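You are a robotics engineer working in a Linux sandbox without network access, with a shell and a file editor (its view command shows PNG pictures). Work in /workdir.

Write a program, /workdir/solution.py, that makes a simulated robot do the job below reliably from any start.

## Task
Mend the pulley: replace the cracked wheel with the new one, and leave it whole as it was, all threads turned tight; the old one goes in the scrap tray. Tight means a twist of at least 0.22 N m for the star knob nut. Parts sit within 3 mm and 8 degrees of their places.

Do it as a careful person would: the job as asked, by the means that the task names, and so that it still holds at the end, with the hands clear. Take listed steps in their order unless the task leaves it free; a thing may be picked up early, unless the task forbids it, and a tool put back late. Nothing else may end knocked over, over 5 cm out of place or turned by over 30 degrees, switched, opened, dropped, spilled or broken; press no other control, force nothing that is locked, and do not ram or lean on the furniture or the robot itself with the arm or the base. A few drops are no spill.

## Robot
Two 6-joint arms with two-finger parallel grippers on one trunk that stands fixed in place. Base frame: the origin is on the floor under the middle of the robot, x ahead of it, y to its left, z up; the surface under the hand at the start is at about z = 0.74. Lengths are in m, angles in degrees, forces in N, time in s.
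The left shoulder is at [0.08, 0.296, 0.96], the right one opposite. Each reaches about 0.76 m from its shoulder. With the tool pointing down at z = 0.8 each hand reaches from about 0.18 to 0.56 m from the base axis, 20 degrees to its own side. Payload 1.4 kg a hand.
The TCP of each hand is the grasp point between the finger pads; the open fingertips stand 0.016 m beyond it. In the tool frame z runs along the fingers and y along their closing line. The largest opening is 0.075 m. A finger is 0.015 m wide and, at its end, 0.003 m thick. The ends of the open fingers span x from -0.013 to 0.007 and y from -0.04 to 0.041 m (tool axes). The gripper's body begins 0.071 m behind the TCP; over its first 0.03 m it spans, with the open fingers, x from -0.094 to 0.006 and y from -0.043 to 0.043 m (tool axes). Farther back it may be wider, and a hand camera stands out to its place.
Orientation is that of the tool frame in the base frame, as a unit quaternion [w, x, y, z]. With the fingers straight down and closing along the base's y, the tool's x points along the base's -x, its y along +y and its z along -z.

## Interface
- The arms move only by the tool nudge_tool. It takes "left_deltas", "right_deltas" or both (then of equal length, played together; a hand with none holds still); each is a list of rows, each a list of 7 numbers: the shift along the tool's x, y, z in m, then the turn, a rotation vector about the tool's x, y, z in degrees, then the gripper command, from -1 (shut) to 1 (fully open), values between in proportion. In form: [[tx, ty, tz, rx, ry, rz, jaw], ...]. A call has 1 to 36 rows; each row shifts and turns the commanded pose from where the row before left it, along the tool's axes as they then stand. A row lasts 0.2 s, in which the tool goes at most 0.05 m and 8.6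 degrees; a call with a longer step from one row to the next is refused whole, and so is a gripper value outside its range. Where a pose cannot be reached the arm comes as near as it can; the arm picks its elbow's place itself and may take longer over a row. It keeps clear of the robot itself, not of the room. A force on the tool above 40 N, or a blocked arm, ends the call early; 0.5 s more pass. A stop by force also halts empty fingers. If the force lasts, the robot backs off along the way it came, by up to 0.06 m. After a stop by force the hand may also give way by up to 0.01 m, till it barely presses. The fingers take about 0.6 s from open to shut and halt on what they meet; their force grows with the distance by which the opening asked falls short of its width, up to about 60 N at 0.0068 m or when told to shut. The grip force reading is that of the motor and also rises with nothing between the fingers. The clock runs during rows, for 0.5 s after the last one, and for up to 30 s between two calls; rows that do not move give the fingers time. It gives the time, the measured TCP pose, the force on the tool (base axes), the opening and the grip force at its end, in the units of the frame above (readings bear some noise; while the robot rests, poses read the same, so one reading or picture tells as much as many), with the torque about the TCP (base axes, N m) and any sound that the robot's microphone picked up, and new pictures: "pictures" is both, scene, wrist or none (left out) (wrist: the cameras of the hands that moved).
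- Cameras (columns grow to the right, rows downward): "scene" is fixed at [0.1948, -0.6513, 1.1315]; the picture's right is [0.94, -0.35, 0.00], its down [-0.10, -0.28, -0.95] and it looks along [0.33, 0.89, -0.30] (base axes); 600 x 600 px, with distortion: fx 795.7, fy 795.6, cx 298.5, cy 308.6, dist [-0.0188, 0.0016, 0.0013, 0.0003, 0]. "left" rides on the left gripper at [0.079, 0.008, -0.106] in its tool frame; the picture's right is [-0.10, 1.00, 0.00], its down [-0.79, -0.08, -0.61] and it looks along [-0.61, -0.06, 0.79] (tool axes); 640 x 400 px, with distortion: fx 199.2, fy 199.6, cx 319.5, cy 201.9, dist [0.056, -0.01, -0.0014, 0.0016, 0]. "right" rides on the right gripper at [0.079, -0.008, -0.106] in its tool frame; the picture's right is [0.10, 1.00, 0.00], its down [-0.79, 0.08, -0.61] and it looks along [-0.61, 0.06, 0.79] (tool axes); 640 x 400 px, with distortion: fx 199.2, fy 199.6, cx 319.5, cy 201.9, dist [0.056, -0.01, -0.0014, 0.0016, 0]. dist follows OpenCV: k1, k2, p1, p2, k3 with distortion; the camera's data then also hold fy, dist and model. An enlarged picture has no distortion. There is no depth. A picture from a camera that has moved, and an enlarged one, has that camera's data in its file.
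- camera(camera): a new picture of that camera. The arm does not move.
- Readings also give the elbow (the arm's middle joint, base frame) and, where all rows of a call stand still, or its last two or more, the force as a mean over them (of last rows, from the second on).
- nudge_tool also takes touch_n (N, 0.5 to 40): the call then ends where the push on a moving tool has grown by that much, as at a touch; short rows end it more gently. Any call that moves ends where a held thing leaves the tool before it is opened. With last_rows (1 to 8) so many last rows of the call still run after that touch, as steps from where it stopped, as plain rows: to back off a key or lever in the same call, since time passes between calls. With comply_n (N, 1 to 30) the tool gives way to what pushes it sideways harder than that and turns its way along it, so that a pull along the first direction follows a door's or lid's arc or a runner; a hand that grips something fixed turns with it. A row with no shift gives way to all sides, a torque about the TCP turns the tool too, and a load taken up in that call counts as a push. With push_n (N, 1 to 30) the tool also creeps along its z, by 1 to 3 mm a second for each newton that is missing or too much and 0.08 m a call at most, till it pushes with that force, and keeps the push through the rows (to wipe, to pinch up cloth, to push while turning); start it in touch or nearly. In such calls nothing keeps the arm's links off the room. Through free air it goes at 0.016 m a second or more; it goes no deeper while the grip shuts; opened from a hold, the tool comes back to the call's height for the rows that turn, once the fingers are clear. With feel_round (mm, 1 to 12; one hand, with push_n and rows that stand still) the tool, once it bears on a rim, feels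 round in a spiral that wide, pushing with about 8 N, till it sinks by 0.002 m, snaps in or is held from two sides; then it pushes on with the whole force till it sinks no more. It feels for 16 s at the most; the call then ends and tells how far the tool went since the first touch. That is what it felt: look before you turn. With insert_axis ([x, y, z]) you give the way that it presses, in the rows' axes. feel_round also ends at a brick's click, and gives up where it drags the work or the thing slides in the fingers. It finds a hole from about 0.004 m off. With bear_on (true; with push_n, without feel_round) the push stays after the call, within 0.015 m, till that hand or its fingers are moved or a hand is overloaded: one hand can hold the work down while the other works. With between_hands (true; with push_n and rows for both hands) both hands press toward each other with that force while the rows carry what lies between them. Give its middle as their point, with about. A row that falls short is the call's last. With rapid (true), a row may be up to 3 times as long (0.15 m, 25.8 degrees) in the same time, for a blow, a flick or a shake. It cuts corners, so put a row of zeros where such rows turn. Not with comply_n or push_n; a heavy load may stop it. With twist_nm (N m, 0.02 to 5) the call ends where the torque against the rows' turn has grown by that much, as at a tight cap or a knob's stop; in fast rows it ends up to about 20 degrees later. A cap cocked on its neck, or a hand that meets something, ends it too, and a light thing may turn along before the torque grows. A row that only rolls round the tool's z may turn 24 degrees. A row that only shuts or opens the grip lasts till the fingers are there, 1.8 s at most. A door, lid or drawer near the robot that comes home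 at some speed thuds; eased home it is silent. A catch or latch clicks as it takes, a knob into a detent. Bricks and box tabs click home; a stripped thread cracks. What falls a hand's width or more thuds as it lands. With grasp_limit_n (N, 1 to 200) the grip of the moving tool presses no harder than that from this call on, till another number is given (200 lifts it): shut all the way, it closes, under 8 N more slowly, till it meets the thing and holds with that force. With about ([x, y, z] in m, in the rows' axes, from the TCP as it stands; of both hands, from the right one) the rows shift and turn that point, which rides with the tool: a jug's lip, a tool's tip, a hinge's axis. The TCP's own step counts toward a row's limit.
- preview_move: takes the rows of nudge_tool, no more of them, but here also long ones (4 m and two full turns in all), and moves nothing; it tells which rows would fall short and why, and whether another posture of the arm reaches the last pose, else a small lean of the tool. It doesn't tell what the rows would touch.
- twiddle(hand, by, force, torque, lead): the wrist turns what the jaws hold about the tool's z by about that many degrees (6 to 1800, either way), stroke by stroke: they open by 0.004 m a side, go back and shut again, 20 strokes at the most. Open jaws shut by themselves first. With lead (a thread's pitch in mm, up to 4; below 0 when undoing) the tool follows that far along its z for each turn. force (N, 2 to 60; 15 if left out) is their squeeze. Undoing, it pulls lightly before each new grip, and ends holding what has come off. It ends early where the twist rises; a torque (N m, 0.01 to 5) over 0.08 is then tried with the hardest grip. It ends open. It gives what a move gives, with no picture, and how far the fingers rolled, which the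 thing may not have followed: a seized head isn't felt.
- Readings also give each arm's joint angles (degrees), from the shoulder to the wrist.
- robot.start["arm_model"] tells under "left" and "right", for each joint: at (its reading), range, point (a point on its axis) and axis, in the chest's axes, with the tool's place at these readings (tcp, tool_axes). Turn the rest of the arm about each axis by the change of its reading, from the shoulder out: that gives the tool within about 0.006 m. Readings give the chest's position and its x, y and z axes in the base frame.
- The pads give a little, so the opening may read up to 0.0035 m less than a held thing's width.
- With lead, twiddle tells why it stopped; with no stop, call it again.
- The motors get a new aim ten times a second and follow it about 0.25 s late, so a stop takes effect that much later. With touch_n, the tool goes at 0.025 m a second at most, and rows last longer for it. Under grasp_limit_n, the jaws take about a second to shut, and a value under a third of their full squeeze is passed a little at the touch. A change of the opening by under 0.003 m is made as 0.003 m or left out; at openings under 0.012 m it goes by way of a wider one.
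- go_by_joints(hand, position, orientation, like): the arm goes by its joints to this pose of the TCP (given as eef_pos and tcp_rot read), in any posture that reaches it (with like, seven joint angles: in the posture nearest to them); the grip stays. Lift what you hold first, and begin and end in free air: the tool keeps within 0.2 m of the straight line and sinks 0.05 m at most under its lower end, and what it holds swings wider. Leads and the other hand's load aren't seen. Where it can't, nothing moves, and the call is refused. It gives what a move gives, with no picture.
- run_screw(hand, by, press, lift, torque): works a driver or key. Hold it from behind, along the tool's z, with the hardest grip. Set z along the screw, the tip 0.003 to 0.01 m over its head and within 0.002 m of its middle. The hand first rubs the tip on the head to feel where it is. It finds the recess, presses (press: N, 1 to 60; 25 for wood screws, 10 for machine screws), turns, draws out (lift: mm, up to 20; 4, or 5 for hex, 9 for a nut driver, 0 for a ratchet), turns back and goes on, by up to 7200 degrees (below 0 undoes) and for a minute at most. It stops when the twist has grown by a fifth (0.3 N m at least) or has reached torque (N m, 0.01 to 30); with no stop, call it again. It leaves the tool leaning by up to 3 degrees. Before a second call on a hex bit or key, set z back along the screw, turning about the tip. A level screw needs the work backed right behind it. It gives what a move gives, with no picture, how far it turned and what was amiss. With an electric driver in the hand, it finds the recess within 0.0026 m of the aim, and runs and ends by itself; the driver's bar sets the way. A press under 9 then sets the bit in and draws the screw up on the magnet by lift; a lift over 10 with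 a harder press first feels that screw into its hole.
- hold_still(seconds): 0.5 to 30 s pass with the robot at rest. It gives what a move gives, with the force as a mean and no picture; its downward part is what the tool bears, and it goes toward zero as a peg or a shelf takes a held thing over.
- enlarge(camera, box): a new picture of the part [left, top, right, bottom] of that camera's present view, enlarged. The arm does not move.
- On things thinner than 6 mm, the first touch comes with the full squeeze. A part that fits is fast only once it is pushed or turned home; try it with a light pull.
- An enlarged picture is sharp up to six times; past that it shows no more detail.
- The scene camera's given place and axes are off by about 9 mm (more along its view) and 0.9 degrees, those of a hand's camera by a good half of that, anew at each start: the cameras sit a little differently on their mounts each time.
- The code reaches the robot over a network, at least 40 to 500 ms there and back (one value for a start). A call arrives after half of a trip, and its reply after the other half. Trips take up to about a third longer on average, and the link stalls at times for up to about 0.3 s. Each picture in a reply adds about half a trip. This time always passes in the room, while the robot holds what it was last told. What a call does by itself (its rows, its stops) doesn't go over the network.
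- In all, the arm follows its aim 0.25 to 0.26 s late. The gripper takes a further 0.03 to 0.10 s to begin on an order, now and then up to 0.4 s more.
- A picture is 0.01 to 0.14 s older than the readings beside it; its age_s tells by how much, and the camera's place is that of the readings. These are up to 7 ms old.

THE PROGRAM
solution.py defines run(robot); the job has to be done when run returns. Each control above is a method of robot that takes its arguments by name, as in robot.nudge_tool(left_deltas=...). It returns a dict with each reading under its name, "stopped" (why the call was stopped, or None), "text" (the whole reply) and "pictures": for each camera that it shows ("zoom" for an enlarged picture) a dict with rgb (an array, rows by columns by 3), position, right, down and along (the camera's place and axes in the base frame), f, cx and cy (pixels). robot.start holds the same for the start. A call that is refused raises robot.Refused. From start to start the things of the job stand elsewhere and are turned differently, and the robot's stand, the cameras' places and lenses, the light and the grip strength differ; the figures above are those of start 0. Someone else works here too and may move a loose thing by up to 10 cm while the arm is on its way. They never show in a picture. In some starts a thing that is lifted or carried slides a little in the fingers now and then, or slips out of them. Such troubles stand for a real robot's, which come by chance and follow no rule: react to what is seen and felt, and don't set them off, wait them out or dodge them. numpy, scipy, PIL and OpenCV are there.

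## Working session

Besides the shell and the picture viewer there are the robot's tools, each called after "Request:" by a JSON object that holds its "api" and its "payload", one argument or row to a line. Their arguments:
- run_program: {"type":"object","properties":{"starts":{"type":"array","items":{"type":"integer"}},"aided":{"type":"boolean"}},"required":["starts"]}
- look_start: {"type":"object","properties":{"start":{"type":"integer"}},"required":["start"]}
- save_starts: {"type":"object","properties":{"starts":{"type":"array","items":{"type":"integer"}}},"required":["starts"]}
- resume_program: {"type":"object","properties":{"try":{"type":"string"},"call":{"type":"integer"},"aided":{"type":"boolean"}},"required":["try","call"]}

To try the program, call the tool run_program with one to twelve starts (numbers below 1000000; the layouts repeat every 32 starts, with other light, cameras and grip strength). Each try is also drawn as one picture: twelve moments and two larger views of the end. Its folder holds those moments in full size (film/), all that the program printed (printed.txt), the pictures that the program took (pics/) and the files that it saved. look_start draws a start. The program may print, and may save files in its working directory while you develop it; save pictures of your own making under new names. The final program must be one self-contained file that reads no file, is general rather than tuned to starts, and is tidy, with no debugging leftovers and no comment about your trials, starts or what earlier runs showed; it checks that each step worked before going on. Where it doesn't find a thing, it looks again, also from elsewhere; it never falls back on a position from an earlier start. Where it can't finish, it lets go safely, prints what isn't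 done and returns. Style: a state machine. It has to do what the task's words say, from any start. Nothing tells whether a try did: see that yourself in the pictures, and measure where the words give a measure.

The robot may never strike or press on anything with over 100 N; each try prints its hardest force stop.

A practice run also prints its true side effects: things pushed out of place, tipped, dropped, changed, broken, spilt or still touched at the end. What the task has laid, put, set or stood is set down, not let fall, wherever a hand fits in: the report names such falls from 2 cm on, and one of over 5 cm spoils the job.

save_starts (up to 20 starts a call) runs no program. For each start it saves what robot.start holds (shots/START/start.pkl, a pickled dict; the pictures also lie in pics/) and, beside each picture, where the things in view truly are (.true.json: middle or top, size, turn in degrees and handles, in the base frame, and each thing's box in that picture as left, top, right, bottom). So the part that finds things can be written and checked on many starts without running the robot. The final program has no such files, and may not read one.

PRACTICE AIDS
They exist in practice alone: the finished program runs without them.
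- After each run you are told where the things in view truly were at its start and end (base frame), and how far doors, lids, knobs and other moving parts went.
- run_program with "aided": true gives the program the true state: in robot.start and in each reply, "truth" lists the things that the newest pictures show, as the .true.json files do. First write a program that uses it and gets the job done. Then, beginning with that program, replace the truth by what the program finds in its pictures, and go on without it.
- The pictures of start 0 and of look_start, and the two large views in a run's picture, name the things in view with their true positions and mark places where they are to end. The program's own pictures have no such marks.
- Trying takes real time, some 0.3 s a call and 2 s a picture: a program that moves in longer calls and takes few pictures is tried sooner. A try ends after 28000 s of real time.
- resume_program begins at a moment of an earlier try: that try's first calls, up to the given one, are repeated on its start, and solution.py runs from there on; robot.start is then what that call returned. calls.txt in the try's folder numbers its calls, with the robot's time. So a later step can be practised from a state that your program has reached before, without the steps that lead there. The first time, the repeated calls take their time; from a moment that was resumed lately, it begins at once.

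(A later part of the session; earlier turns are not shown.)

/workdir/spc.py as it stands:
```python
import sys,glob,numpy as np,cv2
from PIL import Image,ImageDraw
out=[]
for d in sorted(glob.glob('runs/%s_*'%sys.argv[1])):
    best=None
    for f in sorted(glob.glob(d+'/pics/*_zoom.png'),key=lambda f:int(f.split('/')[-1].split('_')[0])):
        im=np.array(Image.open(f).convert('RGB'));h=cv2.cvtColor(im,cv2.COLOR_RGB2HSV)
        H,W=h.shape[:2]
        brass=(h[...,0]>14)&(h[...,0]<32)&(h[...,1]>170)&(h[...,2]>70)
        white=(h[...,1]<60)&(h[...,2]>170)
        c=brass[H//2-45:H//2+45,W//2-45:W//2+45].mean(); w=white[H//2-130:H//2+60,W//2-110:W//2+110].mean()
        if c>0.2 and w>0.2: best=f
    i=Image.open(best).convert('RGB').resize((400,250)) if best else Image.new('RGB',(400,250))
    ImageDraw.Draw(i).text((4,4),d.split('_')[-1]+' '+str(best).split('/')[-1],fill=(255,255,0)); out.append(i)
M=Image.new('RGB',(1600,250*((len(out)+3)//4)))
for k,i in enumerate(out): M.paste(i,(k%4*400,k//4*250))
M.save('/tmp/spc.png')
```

Request:
{"api": "run_program", "payload": {
  "starts": [138,139,140,141,142,143,144,145,146,147,148,149]
}}

```text
start 138: the program ran to its end; ended at 1853 s after 881 calls; force stops 0; side effects: none; picture: runs/040_start138/film.png
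truly, at the start (base frame, m): small black wheel middle [0.505, 0.034, 0.768], turned -90.0 degrees; new wheel middle [0.48, -0.053, 0.759], turned 177.0 degrees; pulley block cover middle [0.505, 0.07, 0.793], turned -90.0 degrees; thick washer middle [0.505, 0.106, 0.798], turned -90.0 degrees; thick washer middle [0.505, 0.034, 0.798], turned -90.0 degrees; star knob nut middle [0.505, 0.106, 0.81], turned -90.0 degrees; star knob nut middle [0.505, 0.034, 0.81], turned -90.0 degrees; cracked wheel middle [0.505, 0.106, 0.768], turned -90.0 degrees; scrap top [0.515, -0.22, 0.753], turned -90.0 degrees; pulley block base middle [0.505, 0.07, 0.778], turned -90.0 degrees; scrap tray middle [0.515, -0.22, 0.761], turned -90.0 degrees; pulley project board middle [0.55, 0.07, 0.749], turned -90.0 degrees
truly, at the end (base frame, m): small black wheel middle [0.504, 0.034, 0.768], turned -91.0 degrees; new wheel middle [0.505, 0.106, 0.768], turned -168.0 degrees; pulley block cover middle [0.505, 0.069, 0.793], turned -91.0 degrees; thick washer middle [0.505, 0.106, 0.798], turned -103.0 degrees; thick washer middle [0.504, 0.033, 0.798], turned -107.0 degrees; star knob nut middle [0.506, 0.105, 0.81], turned 59.0 degrees; star knob nut middle [0.505, 0.033, 0.81], turned 5.0 degrees; cracked wheel middle [0.515, -0.221, 0.763], turned -132.0 degrees; scrap top [0.515, -0.22, 0.753], turned -90.0 degrees; pulley block base middle [0.505, 0.069, 0.778], turned -91.0 degrees; pulley project board middle [0.55, 0.07, 0.749], turned -90.0 degrees; scrap tray middle [0.515, -0.22, 0.761], turned -90.0 degrees
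STRIP: the knob 1 is not where it should be
The pulley is mended, its knobs are tight and the cracked wheel lies in the scrap tray.

start 139: the program ran to its end; ended at 1725 s after 908 calls; force stops 0; side effects: none; picture: runs/040_start139/film.png
truly, at the start (base frame, m): small black wheel middle [0.555, 0.184, 0.768], turned -90.0 degrees; new wheel middle [0.535, 0.055, 0.759], turned -90.0 degrees; pulley block cover middle [0.555, 0.22, 0.793], turned -90.0 degrees; thick washer middle [0.555, 0.256, 0.798], turned -90.0 degrees; thick washer middle [0.555, 0.184, 0.798], turned -90.0 degrees; star knob nut middle [0.555, 0.256, 0.81], turned -90.0 degrees; star knob nut middle [0.555, 0.184, 0.81], turned -90.0 degrees; cracked wheel middle [0.555, 0.256, 0.768], turned -90.0 degrees; scrap top [0.565, -0.07, 0.753], turned -90.0 degrees; scrap tray middle [0.565, -0.07, 0.761], turned -90.0 degrees; pulley block base middle [0.555, 0.22, 0.778], turned -90.0 degrees; pulley project board middle [0.6, 0.22, 0.749], turned -90.0 degrees
truly, at the end (base frame, m): small black wheel middle [0.554, 0.184, 0.768], turned -92.0 degrees; new wheel middle [0.555, 0.255, 0.768], turned -99.0 degrees; pulley block cover middle [0.555, 0.22, 0.793], turned -91.0 degrees; thick washer middle [0.555, 0.255, 0.798], turned -43.0 degrees; thick washer middle [0.554, 0.184, 0.798], turned -90.0 degrees; star knob nut middle [0.556, 0.255, 0.81], turned 7.0 degrees; star knob nut middle [0.555, 0.183, 0.81], turned 8.0 degrees; cracked wheel middle [0.562, -0.071, 0.763], turned -130.0 degrees; scrap top [0.565, -0.07, 0.753], turned -90.0 degrees; scrap tray middle [0.565, -0.07, 0.761], turned -90.0 degrees; pulley block base middle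 [0.555, 0.219, 0.778], turned -91.0 degrees; pulley project board middle [0.6, 0.22, 0.749], turned -90.0 degrees
STRIP: the washer 1 slipped out of the fingers
STRIP: the washer 1 is not where it should be
SCRAP: the left hand was stopped on its way
The pulley is mended, its knobs are tight and the cracked wheel lies in the scrap tray.

start 140: the program ran to its end; ended at 1645 s after 754 calls; force stops 0; side effects: none; picture: runs/040_start140/film.png
truly, at the start (base frame, m): small black wheel middle [0.505, 0.134, 0.768], turned -90.0 degrees; new wheel middle [0.485, 0.005, 0.759], turned -90.0 degrees; pulley block cover middle [0.505, 0.17, 0.793], turned -90.0 degrees; thick washer middle [0.505, 0.206, 0.798], turned -90.0 degrees; thick washer middle [0.505, 0.134, 0.798], turned -90.0 degrees; star knob nut middle [0.505, 0.206, 0.81], turned -90.0 degrees; star knob nut middle [0.505, 0.134, 0.81], turned -90.0 degrees; cracked wheel middle [0.505, 0.206, 0.768], turned -90.0 degrees; scrap top [0.515, -0.12, 0.753], turned -90.0 degrees; pulley block base middle [0.505, 0.17, 0.778], turned -90.0 degrees; pulley project board middle [0.55, 0.17, 0.749], turned -90.0 degrees; scrap tray middle [0.515, -0.12, 0.761], turned -90.0 degrees
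truly, at the end (base frame, m): small black wheel middle [0.505, 0.134, 0.768], turned -91.0 degrees; new wheel middle [0.505, 0.206, 0.768], turned -101.0 degrees; pulley block cover middle [0.506, 0.169, 0.793], turned -90.0 degrees; thick washer middle [0.506, 0.205, 0.798], turned -86.0 degrees; thick washer middle [0.506, 0.134, 0.798], turned -113.0 degrees; star knob nut middle [0.506, 0.206, 0.81], turned 10.0 degrees; star knob nut middle [0.505, 0.134, 0.81], turned -9.0 degrees; cracked wheel middle [0.515, -0.121, 0.763], turned -103.0 degrees; scrap top [0.515, -0.12, 0.753], turned -90.0 degrees; pulley block base middle [0.505, 0.17, 0.778], turned -91.0 degrees; pulley project board middle [0.55, 0.17, 0.749], turned -90.0 degrees; scrap tray middle [0.515, -0.12, 0.761], turned -90.0 degrees
SCRAP: the cracked wheel slipped out of the fingers
The pulley is mended, its knobs are tight and the cracked wheel lies in the scrap tray.

start 141: the program ran to its end; ended at 1603 s after 843 calls; force stops 0; side effects: none; picture: runs/040_start141/film.png
truly, at the start (base frame, m): small black wheel middle [0.505, 0.084, 0.768], turned -90.0 degrees; new wheel middle [0.494, -0.061, 0.759], turned 61.0 degrees; pulley block cover middle [0.505, 0.12, 0.793], turned -90.0 degrees; thick washer middle [0.505, 0.156, 0.798], turned -90.0 degrees; thick washer middle [0.505, 0.084, 0.798], turned -90.0 degrees; star knob nut middle [0.505, 0.156, 0.81], turned -90.0 degrees; star knob nut middle [0.505, 0.084, 0.81], turned -90.0 degrees; cracked wheel middle [0.505, 0.156, 0.768], turned -90.0 degrees; scrap top [0.515, -0.17, 0.753], turned -90.0 degrees; pulley block base middle [0.505, 0.12, 0.778], turned -90.0 degrees; scrap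 tray middle [0.515, -0.17, 0.761], turned -90.0 degrees; pulley project board middle [0.55, 0.12, 0.749], turned -90.0 degrees
truly, at the end (base frame, m): small black wheel middle [0.505, 0.083, 0.768], turned -90.0 degrees; new wheel middle [0.506, 0.155, 0.768], turned 65.0 degrees; pulley block cover middle [0.505, 0.119, 0.793], turned -90.0 degrees; thick washer middle [0.505, 0.155, 0.798], turned -95.0 degrees; thick washer middle [0.505, 0.084, 0.798], turned -108.0 degrees; star knob nut middle [0.506, 0.155, 0.81], turned 42.0 degrees; star knob nut middle [0.505, 0.083, 0.81], turned -4.0 degrees; cracked wheel middle [0.517, -0.169, 0.763], turned -118.0 degrees; scrap top [0.515, -0.17, 0.753], turned -90.0 degrees; pulley block base middle [0.505, 0.119, 0.778], turned -91.0 degrees; scrap tray middle [0.515, -0.17, 0.761], turned -90.0 degrees; pulley project board middle [0.55, 0.12, 0.749], turned -90.0 degrees
STRIP: the knob 1 is not where it should be
The pulley is mended, its knobs are tight and the cracked wheel lies in the scrap tray.

start 142: the program ran to its end; ended at 1863 s after 799 calls; force stops 0; side effects: none; picture: runs/040_start142/film.png
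truly, at the start (base frame, m): small black wheel middle [0.505, 0.084, 0.768], turned -90.0 degrees; new wheel middle [0.471, -0.006, 0.759], turned -57.0 degrees; pulley block cover middle [0.505, 0.12, 0.793], turned -90.0 degrees; thick washer middle [0.505, 0.156, 0.798], turned -90.0 degrees; thick washer middle [0.505, 0.084, 0.798], turned -90.0 degrees; star knob nut middle [0.505, 0.156, 0.81], turned -90.0 degrees; star knob nut middle [0.505, 0.084, 0.81], turned -90.0 degrees; cracked wheel middle [0.505, 0.156, 0.768], turned -90.0 degrees; scrap top [0.515, -0.17, 0.753], turned -90.0 degrees; scrap tray middle [0.515, -0.17, 0.761], turned -90.0 degrees; pulley block base middle [0.505, 0.12, 0.778], turned -90.0 degrees; pulley project board middle [0.55, 0.12, 0.749], turned -90.0 degrees
truly, at the end (base frame, m): small black wheel middle [0.505, 0.084, 0.768], turned -91.0 degrees; new wheel middle [0.505, 0.156, 0.768], turned -38.0 degrees; pulley block cover middle [0.506, 0.119, 0.793], turned -91.0 degrees; thick washer middle [0.506, 0.155, 0.798], turned -92.0 degrees; thick washer middle [0.506, 0.083, 0.798], turned -101.0 degrees; star knob nut middle [0.506, 0.156, 0.81], turned 4.0 degrees; star knob nut middle [0.505, 0.084, 0.81], turned -6.0 degrees; cracked wheel middle [0.515, -0.171, 0.763], turned -126.0 degrees; scrap top [0.515, -0.17, 0.753], turned -90.0 degrees; pulley block base middle [0.505, 0.12, 0.778], turned -91.0 degrees; scrap tray middle [0.515, -0.17, 0.761], turned -90.0 degrees; pulley project board middle [0.55, 0.12, 0.749], turned -90.0 degrees
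The pulley is mended, its knobs are tight and the cracked wheel lies in the scrap tray.

start 143: the program ran to its end; ended at 1649 s after 810 calls; force stops 0; side effects: none; picture: runs/040_start143/film.png
truly, at the start (base frame, m): small black wheel middle [0.505, 0.084, 0.768], turned -90.0 degrees; new wheel middle [0.485, -0.045, 0.759], turned -90.0 degrees; pulley block cover middle [0.505, 0.12, 0.793], turned -90.0 degrees; thick washer middle [0.505, 0.156, 0.798], turned -90.0 degrees; thick washer middle [0.505, 0.084, 0.798], turned -90.0 degrees; star knob nut middle [0.505, 0.156, 0.81], turned -90.0 degrees; star knob nut middle [0.505, 0.084, 0.81], turned -90.0 degrees; cracked wheel middle [0.505, 0.156, 0.768], turned -90.0 degrees; scrap top [0.515, -0.17, 0.753], turned -90.0 degrees; scrap tray middle [0.515, -0.17, 0.761], turned -90.0 degrees; pulley block base middle [0.505, 0.12, 0.778], turned -90.0 degrees; pulley project board middle [0.55, 0.12, 0.749], turned -90.0 degrees
truly, at the end (base frame, m): small black wheel middle [0.505, 0.084, 0.768], turned -92.0 degrees; new wheel middle [0.505, 0.156, 0.768], turned -81.0 degrees; pulley block cover middle [0.505, 0.12, 0.793], turned -91.0 degrees; thick washer middle [0.506, 0.155, 0.798], turned -92.0 degrees; thick washer middle [0.504, 0.084, 0.798], turned -108.0 degrees; star knob nut middle [0.505, 0.156, 0.81], turned 6.0 degrees; star knob nut middle [0.505, 0.084, 0.81], turned -5.0 degrees; cracked wheel middle [0.515, -0.17, 0.763], turned -129.0 degrees; scrap top [0.515, -0.17, 0.753], turned -90.0 degrees; scrap tray middle [0.515, -0.17, 0.761], turned -90.0 degrees; pulley block base middle [0.505, 0.12, 0.778], turned -91.0 degrees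; pulley project board middle [0.55, 0.12, 0.749], turned -90.0 degrees
The pulley is mended, its knobs are tight and the cracked wheel lies in the scrap tray.

start 144: the program ran to its end; ended at 1476 s after 794 calls; force stops 0; side effects: none; picture: runs/040_start144/film.png
truly, at the start (base frame, m): small black wheel middle [0.555, 0.184, 0.768], turned -90.0 degrees; new wheel middle [0.535, 0.055, 0.759], turned -90.0 degrees; pulley block cover middle [0.555, 0.22, 0.793], turned -90.0 degrees; thick washer middle [0.555, 0.256, 0.798], turned -90.0 degrees; thick washer middle [0.555, 0.184, 0.798], turned -90.0 degrees; star knob nut middle [0.555, 0.256, 0.81], turned -90.0 degrees; star knob nut middle [0.555, 0.184, 0.81], turned -90.0 degrees; cracked wheel middle [0.555, 0.256, 0.768], turned -90.0 degrees; scrap top [0.565, -0.07, 0.753], turned -90.0 degrees; pulley block base middle [0.555, 0.22, 0.778], turned -90.0 degrees; scrap tray middle [0.565, -0.07, 0.761], turned -90.0 degrees; pulley project board middle [0.6, 0.22, 0.749], turned -90.0 degrees
truly, at the end (base frame, m): small black wheel middle [0.555, 0.183, 0.768], turned -91.0 degrees; new wheel middle [0.556, 0.255, 0.768], turned -102.0 degrees; pulley block cover middle [0.555, 0.219, 0.793], turned -90.0 degrees; thick washer middle [0.555, 0.255, 0.798], turned -79.0 degrees; thick washer middle [0.554, 0.184, 0.798], turned -84.0 degrees; star knob nut middle [0.556, 0.255, 0.81], turned -113.0 degrees; star knob nut middle [0.555, 0.183, 0.81], turned -6.0 degrees; cracked wheel middle [0.568, -0.074, 0.763], turned -106.0 degrees; scrap top [0.565, -0.071, 0.753], turned -90.0 degrees; pulley block base middle [0.555, 0.219, 0.778], turned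 -91.0 degrees; pulley project board middle [0.6, 0.22, 0.749], turned -90.0 degrees; scrap tray middle [0.565, -0.071, 0.761], turned -90.0 degrees
The pulley is mended, its knobs are tight and the cracked wheel lies in the scrap tray.

start 145: the program ran to its end; ended at 1628 s after 841 calls; force stops 0; side effects: none; picture: runs/040_start145/film.png
truly, at the start (base frame, m): small black wheel middle [0.505, 0.034, 0.768], turned -90.0 degrees; new wheel middle [0.485, -0.095, 0.759], turned -90.0 degrees; pulley block cover middle [0.505, 0.07, 0.793], turned -90.0 degrees; thick washer middle [0.505, 0.106, 0.798], turned -90.0 degrees; brass spacer middle [0.505, 0.034, 0.784], turned -90.0 degrees; thick washer middle [0.505, 0.034, 0.798], turned -90.0 degrees; star knob nut middle [0.505, 0.106, 0.81], turned -90.0 degrees; star knob nut middle [0.505, 0.034, 0.81], turned -90.0 degrees; cracked wheel middle [0.505, 0.106, 0.768], turned -90.0 degrees; scrap top [0.515, -0.22, 0.753], turned -90.0 degrees; scrap tray middle [0.515, -0.22, 0.761], turned -90.0 degrees; pulley block base middle [0.505, 0.07, 0.778], turned -90.0 degrees; pulley project board middle [0.55, 0.07, 0.749], turned -90.0 degrees
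truly, at the end (base frame, m): small black wheel middle [0.505, 0.034, 0.768], turned -90.0 degrees; new wheel middle [0.505, 0.105, 0.768], turned -70.0 degrees; pulley block cover middle [0.505, 0.069, 0.793], turned -91.0 degrees; thick washer middle [0.505, 0.105, 0.798], turned -98.0 degrees; brass spacer middle [0.505, 0.033, 0.784], turned -88.0 degrees; thick washer middle [0.505, 0.034, 0.798], turned -105.0 degrees; star knob nut middle [0.506, 0.105, 0.81], turned -2.0 degrees; star knob nut middle [0.505, 0.033, 0.81], turned -9.0 degrees; cracked wheel middle [0.517, -0.22, 0.763], turned -131.0 degrees; scrap top [0.515, -0.22, 0.753], turned -90.0 degrees; scrap tray middle [0.515, -0.22, 0.761], turned -90.0 degrees; pulley block base middle [0.505, 0.069, 0.778], turned -91.0 degrees; pulley project board middle [0.55, 0.07, 0.749], turned -90.0 degrees
REBUILD: the cover slipped out of the fingers
The pulley is mended, its knobs are tight and the cracked wheel lies in the scrap tray.

start 146: the program ran to its end; ended at 1493 s after 784 calls; force stops 0; side effects: none; picture: runs/040_start146/film.png
truly, at the start (base frame, m): small black wheel middle [0.505, 0.084, 0.768], turned -90.0 degrees; new wheel middle [0.485, -0.045, 0.759], turned -90.0 degrees; pulley block cover middle [0.505, 0.12, 0.793], turned -90.0 degrees; thick washer middle [0.505, 0.156, 0.798], turned -90.0 degrees; thick washer middle [0.505, 0.084, 0.798], turned -90.0 degrees; star knob nut middle [0.505, 0.156, 0.81], turned -90.0 degrees; star knob nut middle [0.505, 0.084, 0.81], turned -90.0 degrees; cracked wheel middle [0.505, 0.156, 0.768], turned -90.0 degrees; scrap top [0.515, -0.17, 0.753], turned -90.0 degrees; pulley block base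 middle [0.505, 0.12, 0.778], turned -90.0 degrees; pulley project board middle [0.55, 0.12, 0.749], turned -90.0 degrees; scrap tray middle [0.515, -0.17, 0.761], turned -90.0 degrees
truly, at the end (base frame, m): small black wheel middle [0.505, 0.084, 0.768], turned -90.0 degrees; new wheel middle [0.505, 0.155, 0.768], turned -85.0 degrees; pulley block cover middle [0.505, 0.119, 0.793], turned -91.0 degrees; thick washer middle [0.505, 0.155, 0.798], turned -92.0 degrees; thick washer middle [0.504, 0.083, 0.798], turned -101.0 degrees; star knob nut middle [0.506, 0.155, 0.81], turned 4.0 degrees; star knob nut middle [0.505, 0.083, 0.81], turned -3.0 degrees; cracked wheel middle [0.515, -0.17, 0.763], turned -129.0 degrees; scrap top [0.515, -0.17, 0.753], turned -90.0 degrees; pulley block base middle [0.505, 0.119, 0.778], turned -91.0 degrees; pulley project board middle [0.55, 0.12, 0.749], turned -90.0 degrees; scrap tray middle [0.515, -0.17, 0.761], turned -90.0 degrees
The pulley is mended, its knobs are tight and the cracked wheel lies in the scrap tray.

start 147: the program ran to its end; ended at 1544 s after 800 calls; force stops 0; side effects: none; picture: runs/040_start147/film.png
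truly, at the start (base frame, m): small black wheel middle [0.505, 0.084, 0.768], turned -90.0 degrees; new wheel middle [0.49, 0.0, 0.759], turned 105.0 degrees; pulley block cover middle [0.505, 0.12, 0.793], turned -90.0 degrees; thick washer middle [0.505, 0.156, 0.798], turned -90.0 degrees; thick washer middle [0.505, 0.084, 0.798], turned -90.0 degrees; star knob nut middle [0.505, 0.156, 0.81], turned -90.0 degrees; star knob nut middle [0.505, 0.084, 0.81], turned -90.0 degrees; cracked wheel middle [0.505, 0.156, 0.768], turned -90.0 degrees; scrap top [0.526, -0.123, 0.753], turned -107.0 degrees; pulley block base middle [0.505, 0.12, 0.778], turned -90.0 degrees; scrap tray middle [0.526, -0.123, 0.761], turned -107.0 degrees; pulley project board middle [0.55, 0.12, 0.749], turned -90.0 degrees
truly, at the end (base frame, m): small black wheel middle [0.505, 0.084, 0.768], turned -91.0 degrees; new wheel middle [0.506, 0.156, 0.768], turned 137.0 degrees; pulley block cover middle [0.505, 0.12, 0.793], turned -91.0 degrees; thick washer middle [0.505, 0.156, 0.798], turned -97.0 degrees; thick washer middle [0.505, 0.084, 0.798], turned -105.0 degrees; star knob nut middle [0.506, 0.156, 0.81], turned 3.0 degrees; star knob nut middle [0.505, 0.084, 0.81], turned -4.0 degrees; cracked wheel middle [0.529, -0.127, 0.763], turned -99.0 degrees; scrap top [0.526, -0.123, 0.753], turned -107.0 degrees; pulley block base middle [0.505, 0.12, 0.778], turned -91.0 degrees; pulley project board middle [0.55, 0.12, 0.749], turned -90.0 degrees; scrap tray middle [0.526, -0.123, 0.761], turned -107.0 degrees
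REBUILD: the washer 2 slipped out of the fingers
The pulley is mended, its knobs are tight and the cracked wheel lies in the scrap tray.

start 148: the program ran to its end; ended at 1640 s after 876 calls; force stops 0; side effects: none; picture: runs/040_start148/film.png
truly, at the start (base frame, m): small black wheel middle [0.555, 0.184, 0.768], turned -90.0 degrees; new wheel middle [0.535, 0.055, 0.759], turned -90.0 degrees; pulley block cover middle [0.555, 0.22, 0.793], turned -90.0 degrees; thick washer middle [0.555, 0.256, 0.798], turned -90.0 degrees; thick washer middle [0.555, 0.184, 0.798], turned -90.0 degrees; star knob nut middle [0.555, 0.256, 0.81], turned -90.0 degrees; star knob nut middle [0.555, 0.184, 0.81], turned -90.0 degrees; cracked wheel middle [0.555, 0.256, 0.768], turned -90.0 degrees; scrap top [0.565, -0.07, 0.753], turned -90.0 degrees; scrap tray middle [0.565, -0.07, 0.761], turned -90.0 degrees; pulley block base middle [0.555, 0.22, 0.778], turned -90.0 degrees; pulley project board middle [0.6, 0.22, 0.749], turned -90.0 degrees
truly, at the end (base frame, m): small black wheel middle [0.554, 0.184, 0.768], turned -91.0 degrees; new wheel middle [0.556, 0.256, 0.768], turned -101.0 degrees; pulley block cover middle [0.554, 0.219, 0.793], turned -91.0 degrees; thick washer middle [0.555, 0.255, 0.798], turned -92.0 degrees; thick washer middle [0.554, 0.183, 0.798], turned -141.0 degrees; star knob nut middle [0.555, 0.255, 0.81], turned -6.0 degrees; star knob nut middle [0.555, 0.183, 0.81], turned -7.0 degrees; cracked wheel middle [0.568, -0.069, 0.763], turned -107.0 degrees; scrap top [0.565, -0.07, 0.753], turned -90.0 degrees; scrap tray middle [0.565, -0.07, 0.761], turned -90.0 degrees; pulley block base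 middle [0.555, 0.219, 0.778], turned -91.0 degrees; pulley project board middle [0.6, 0.22, 0.749], turned -90.0 degrees
STRIP: the washer 2 slipped out of the fingers
RECOVER: the washer 2 is not where it should be
The pulley is mended, its knobs are tight and the cracked wheel lies in the scrap tray.

start 149: the program ran to its end; ended at 1878 s after 912 calls; force stops 0; side effects: none; picture: runs/040_start149/film.png
truly, at the start (base frame, m): small black wheel middle [0.555, 0.134, 0.768], turned -90.0 degrees; new wheel middle [0.537, 0.041, 0.759], turned -26.0 degrees; pulley block cover middle [0.555, 0.17, 0.793], turned -90.0 degrees; thick washer middle [0.555, 0.206, 0.798], turned -90.0 degrees; thick washer middle [0.555, 0.134, 0.798], turned -90.0 degrees; star knob nut middle [0.555, 0.206, 0.81], turned -90.0 degrees; star knob nut middle [0.555, 0.134, 0.81], turned -90.0 degrees; cracked wheel middle [0.555, 0.206, 0.768], turned -90.0 degrees; scrap top [0.565, -0.12, 0.753], turned -90.0 degrees; scrap tray middle [0.565, -0.12, 0.761], turned -90.0 degrees; pulley block base middle [0.555, 0.17, 0.778], turned -90.0 degrees; pulley project board middle [0.6, 0.17, 0.749], turned -90.0 degrees
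truly, at the end (base frame, m): small black wheel middle [0.554, 0.134, 0.768], turned -89.0 degrees; new wheel middle [0.556, 0.206, 0.768], turned -23.0 degrees; pulley block cover middle [0.555, 0.17, 0.793], turned -91.0 degrees; thick washer middle [0.556, 0.205, 0.798], turned -91.0 degrees; thick washer middle [0.554, 0.134, 0.798], turned -96.0 degrees; star knob nut middle [0.556, 0.205, 0.81], turned -89.0 degrees; star knob nut middle [0.555, 0.133, 0.81], turned 7.0 degrees; cracked wheel middle [0.564, -0.121, 0.763], turned -105.0 degrees; scrap top [0.565, -0.12, 0.753], turned -90.0 degrees; scrap tray middle [0.565, -0.12, 0.761], turned -90.0 degrees; pulley block base middle [0.555, 0.169, 0.778], turned -91.0 degrees; pulley project board middle [0.6, 0.17, 0.749], turned -90.0 degrees
STRIP: the knob 1 is not where it should be
The pulley is mended, its knobs are tight and the cracked wheel lies in the scrap tray.
```

```bash
cd /workdir; cmp solution.py final_v2.py && cmp solution.py runs/040_start149/solution.py && echo "solution.py = the tested file"; python3 spc.py 040; python3 - <<'E'
import glob
from PIL import Image,ImageDraw
Image.open('/tmp/spc.png').resize((1280,600),Image.LANCZOS).save('/tmp/spc_s.png')
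out=[]
for d in sorted(glob.glob('runs/039_*')+glob.glob('runs/040_*')):
    z=sorted(glob.glob(d+'/pics/*_zoom.png'),key=lambda f:int(f.split('/')[-1].split('_')[0]))
    for f in (z[-2],z[-1]):
        i=Image.open(f).convert('RGB').resize((256,160),Image.LANCZOS)
        ImageDraw.Draw(i).text((4,4),d.split('_')[-1],fill=(255,255,0)); out.append(i)
M=Image.new('RGB',(256*6,160*((len(out)+5)//6)))
for k,i in enumerate(out): M.paste(i,(k%6*256,k//6*160))
M.save('/tmp/ends.png')
E
```

```text
solution.py = the tested file
```

View /tmp/spc_s.png

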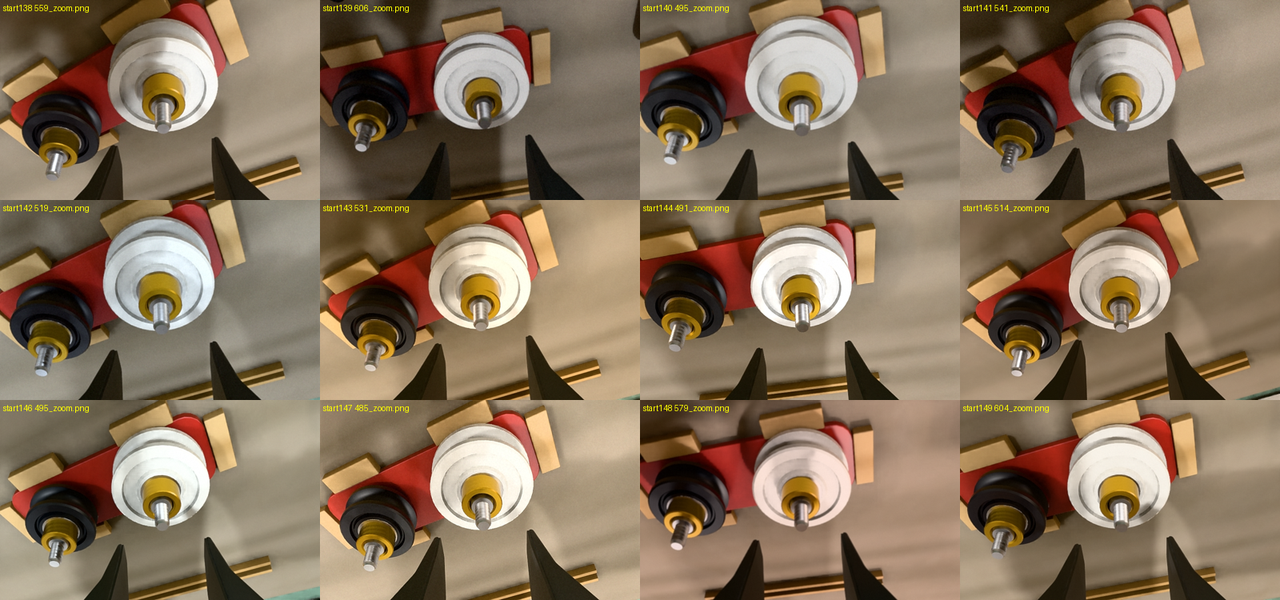

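View /tmp/ends.png

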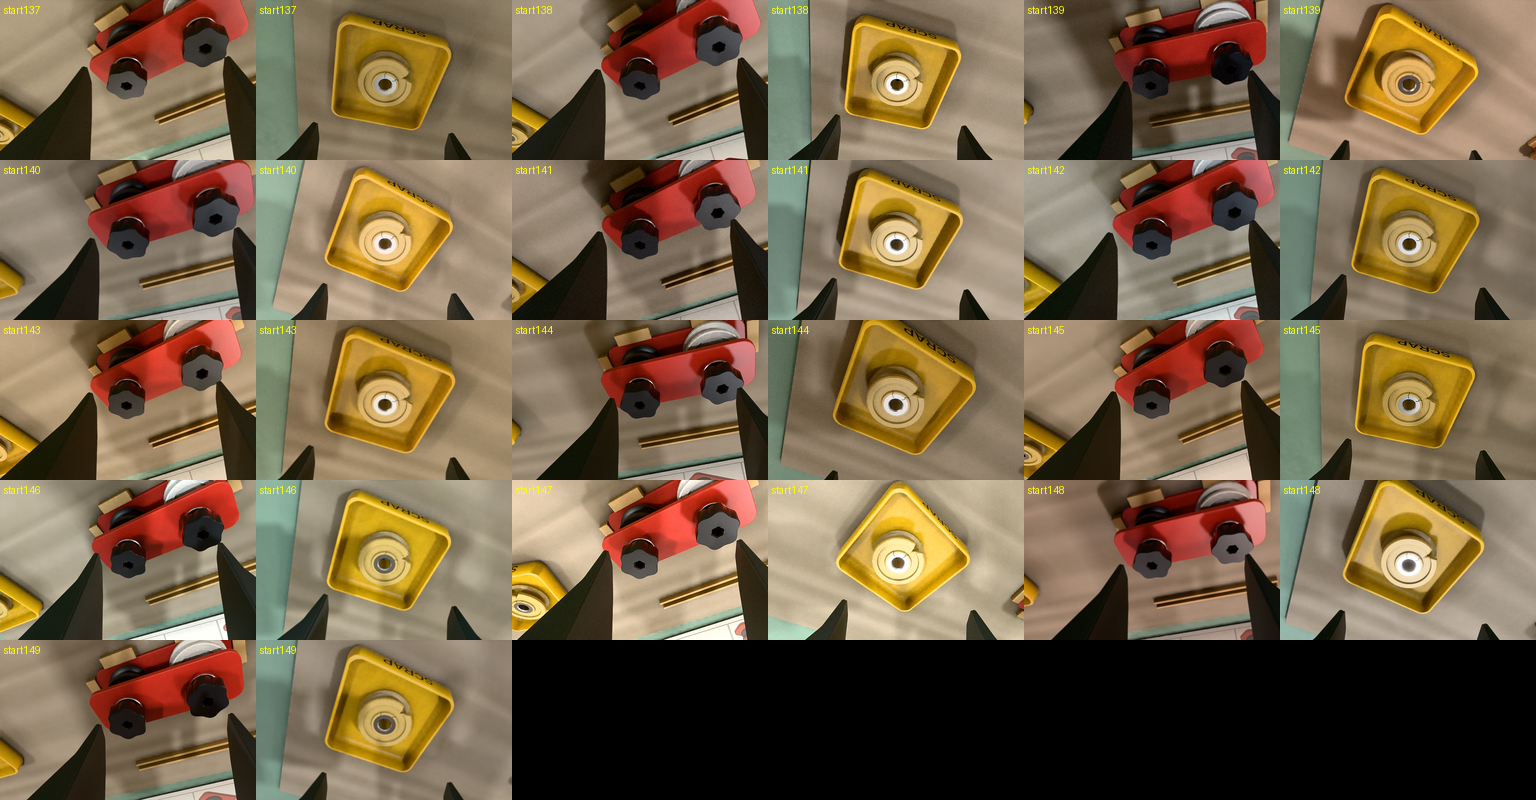

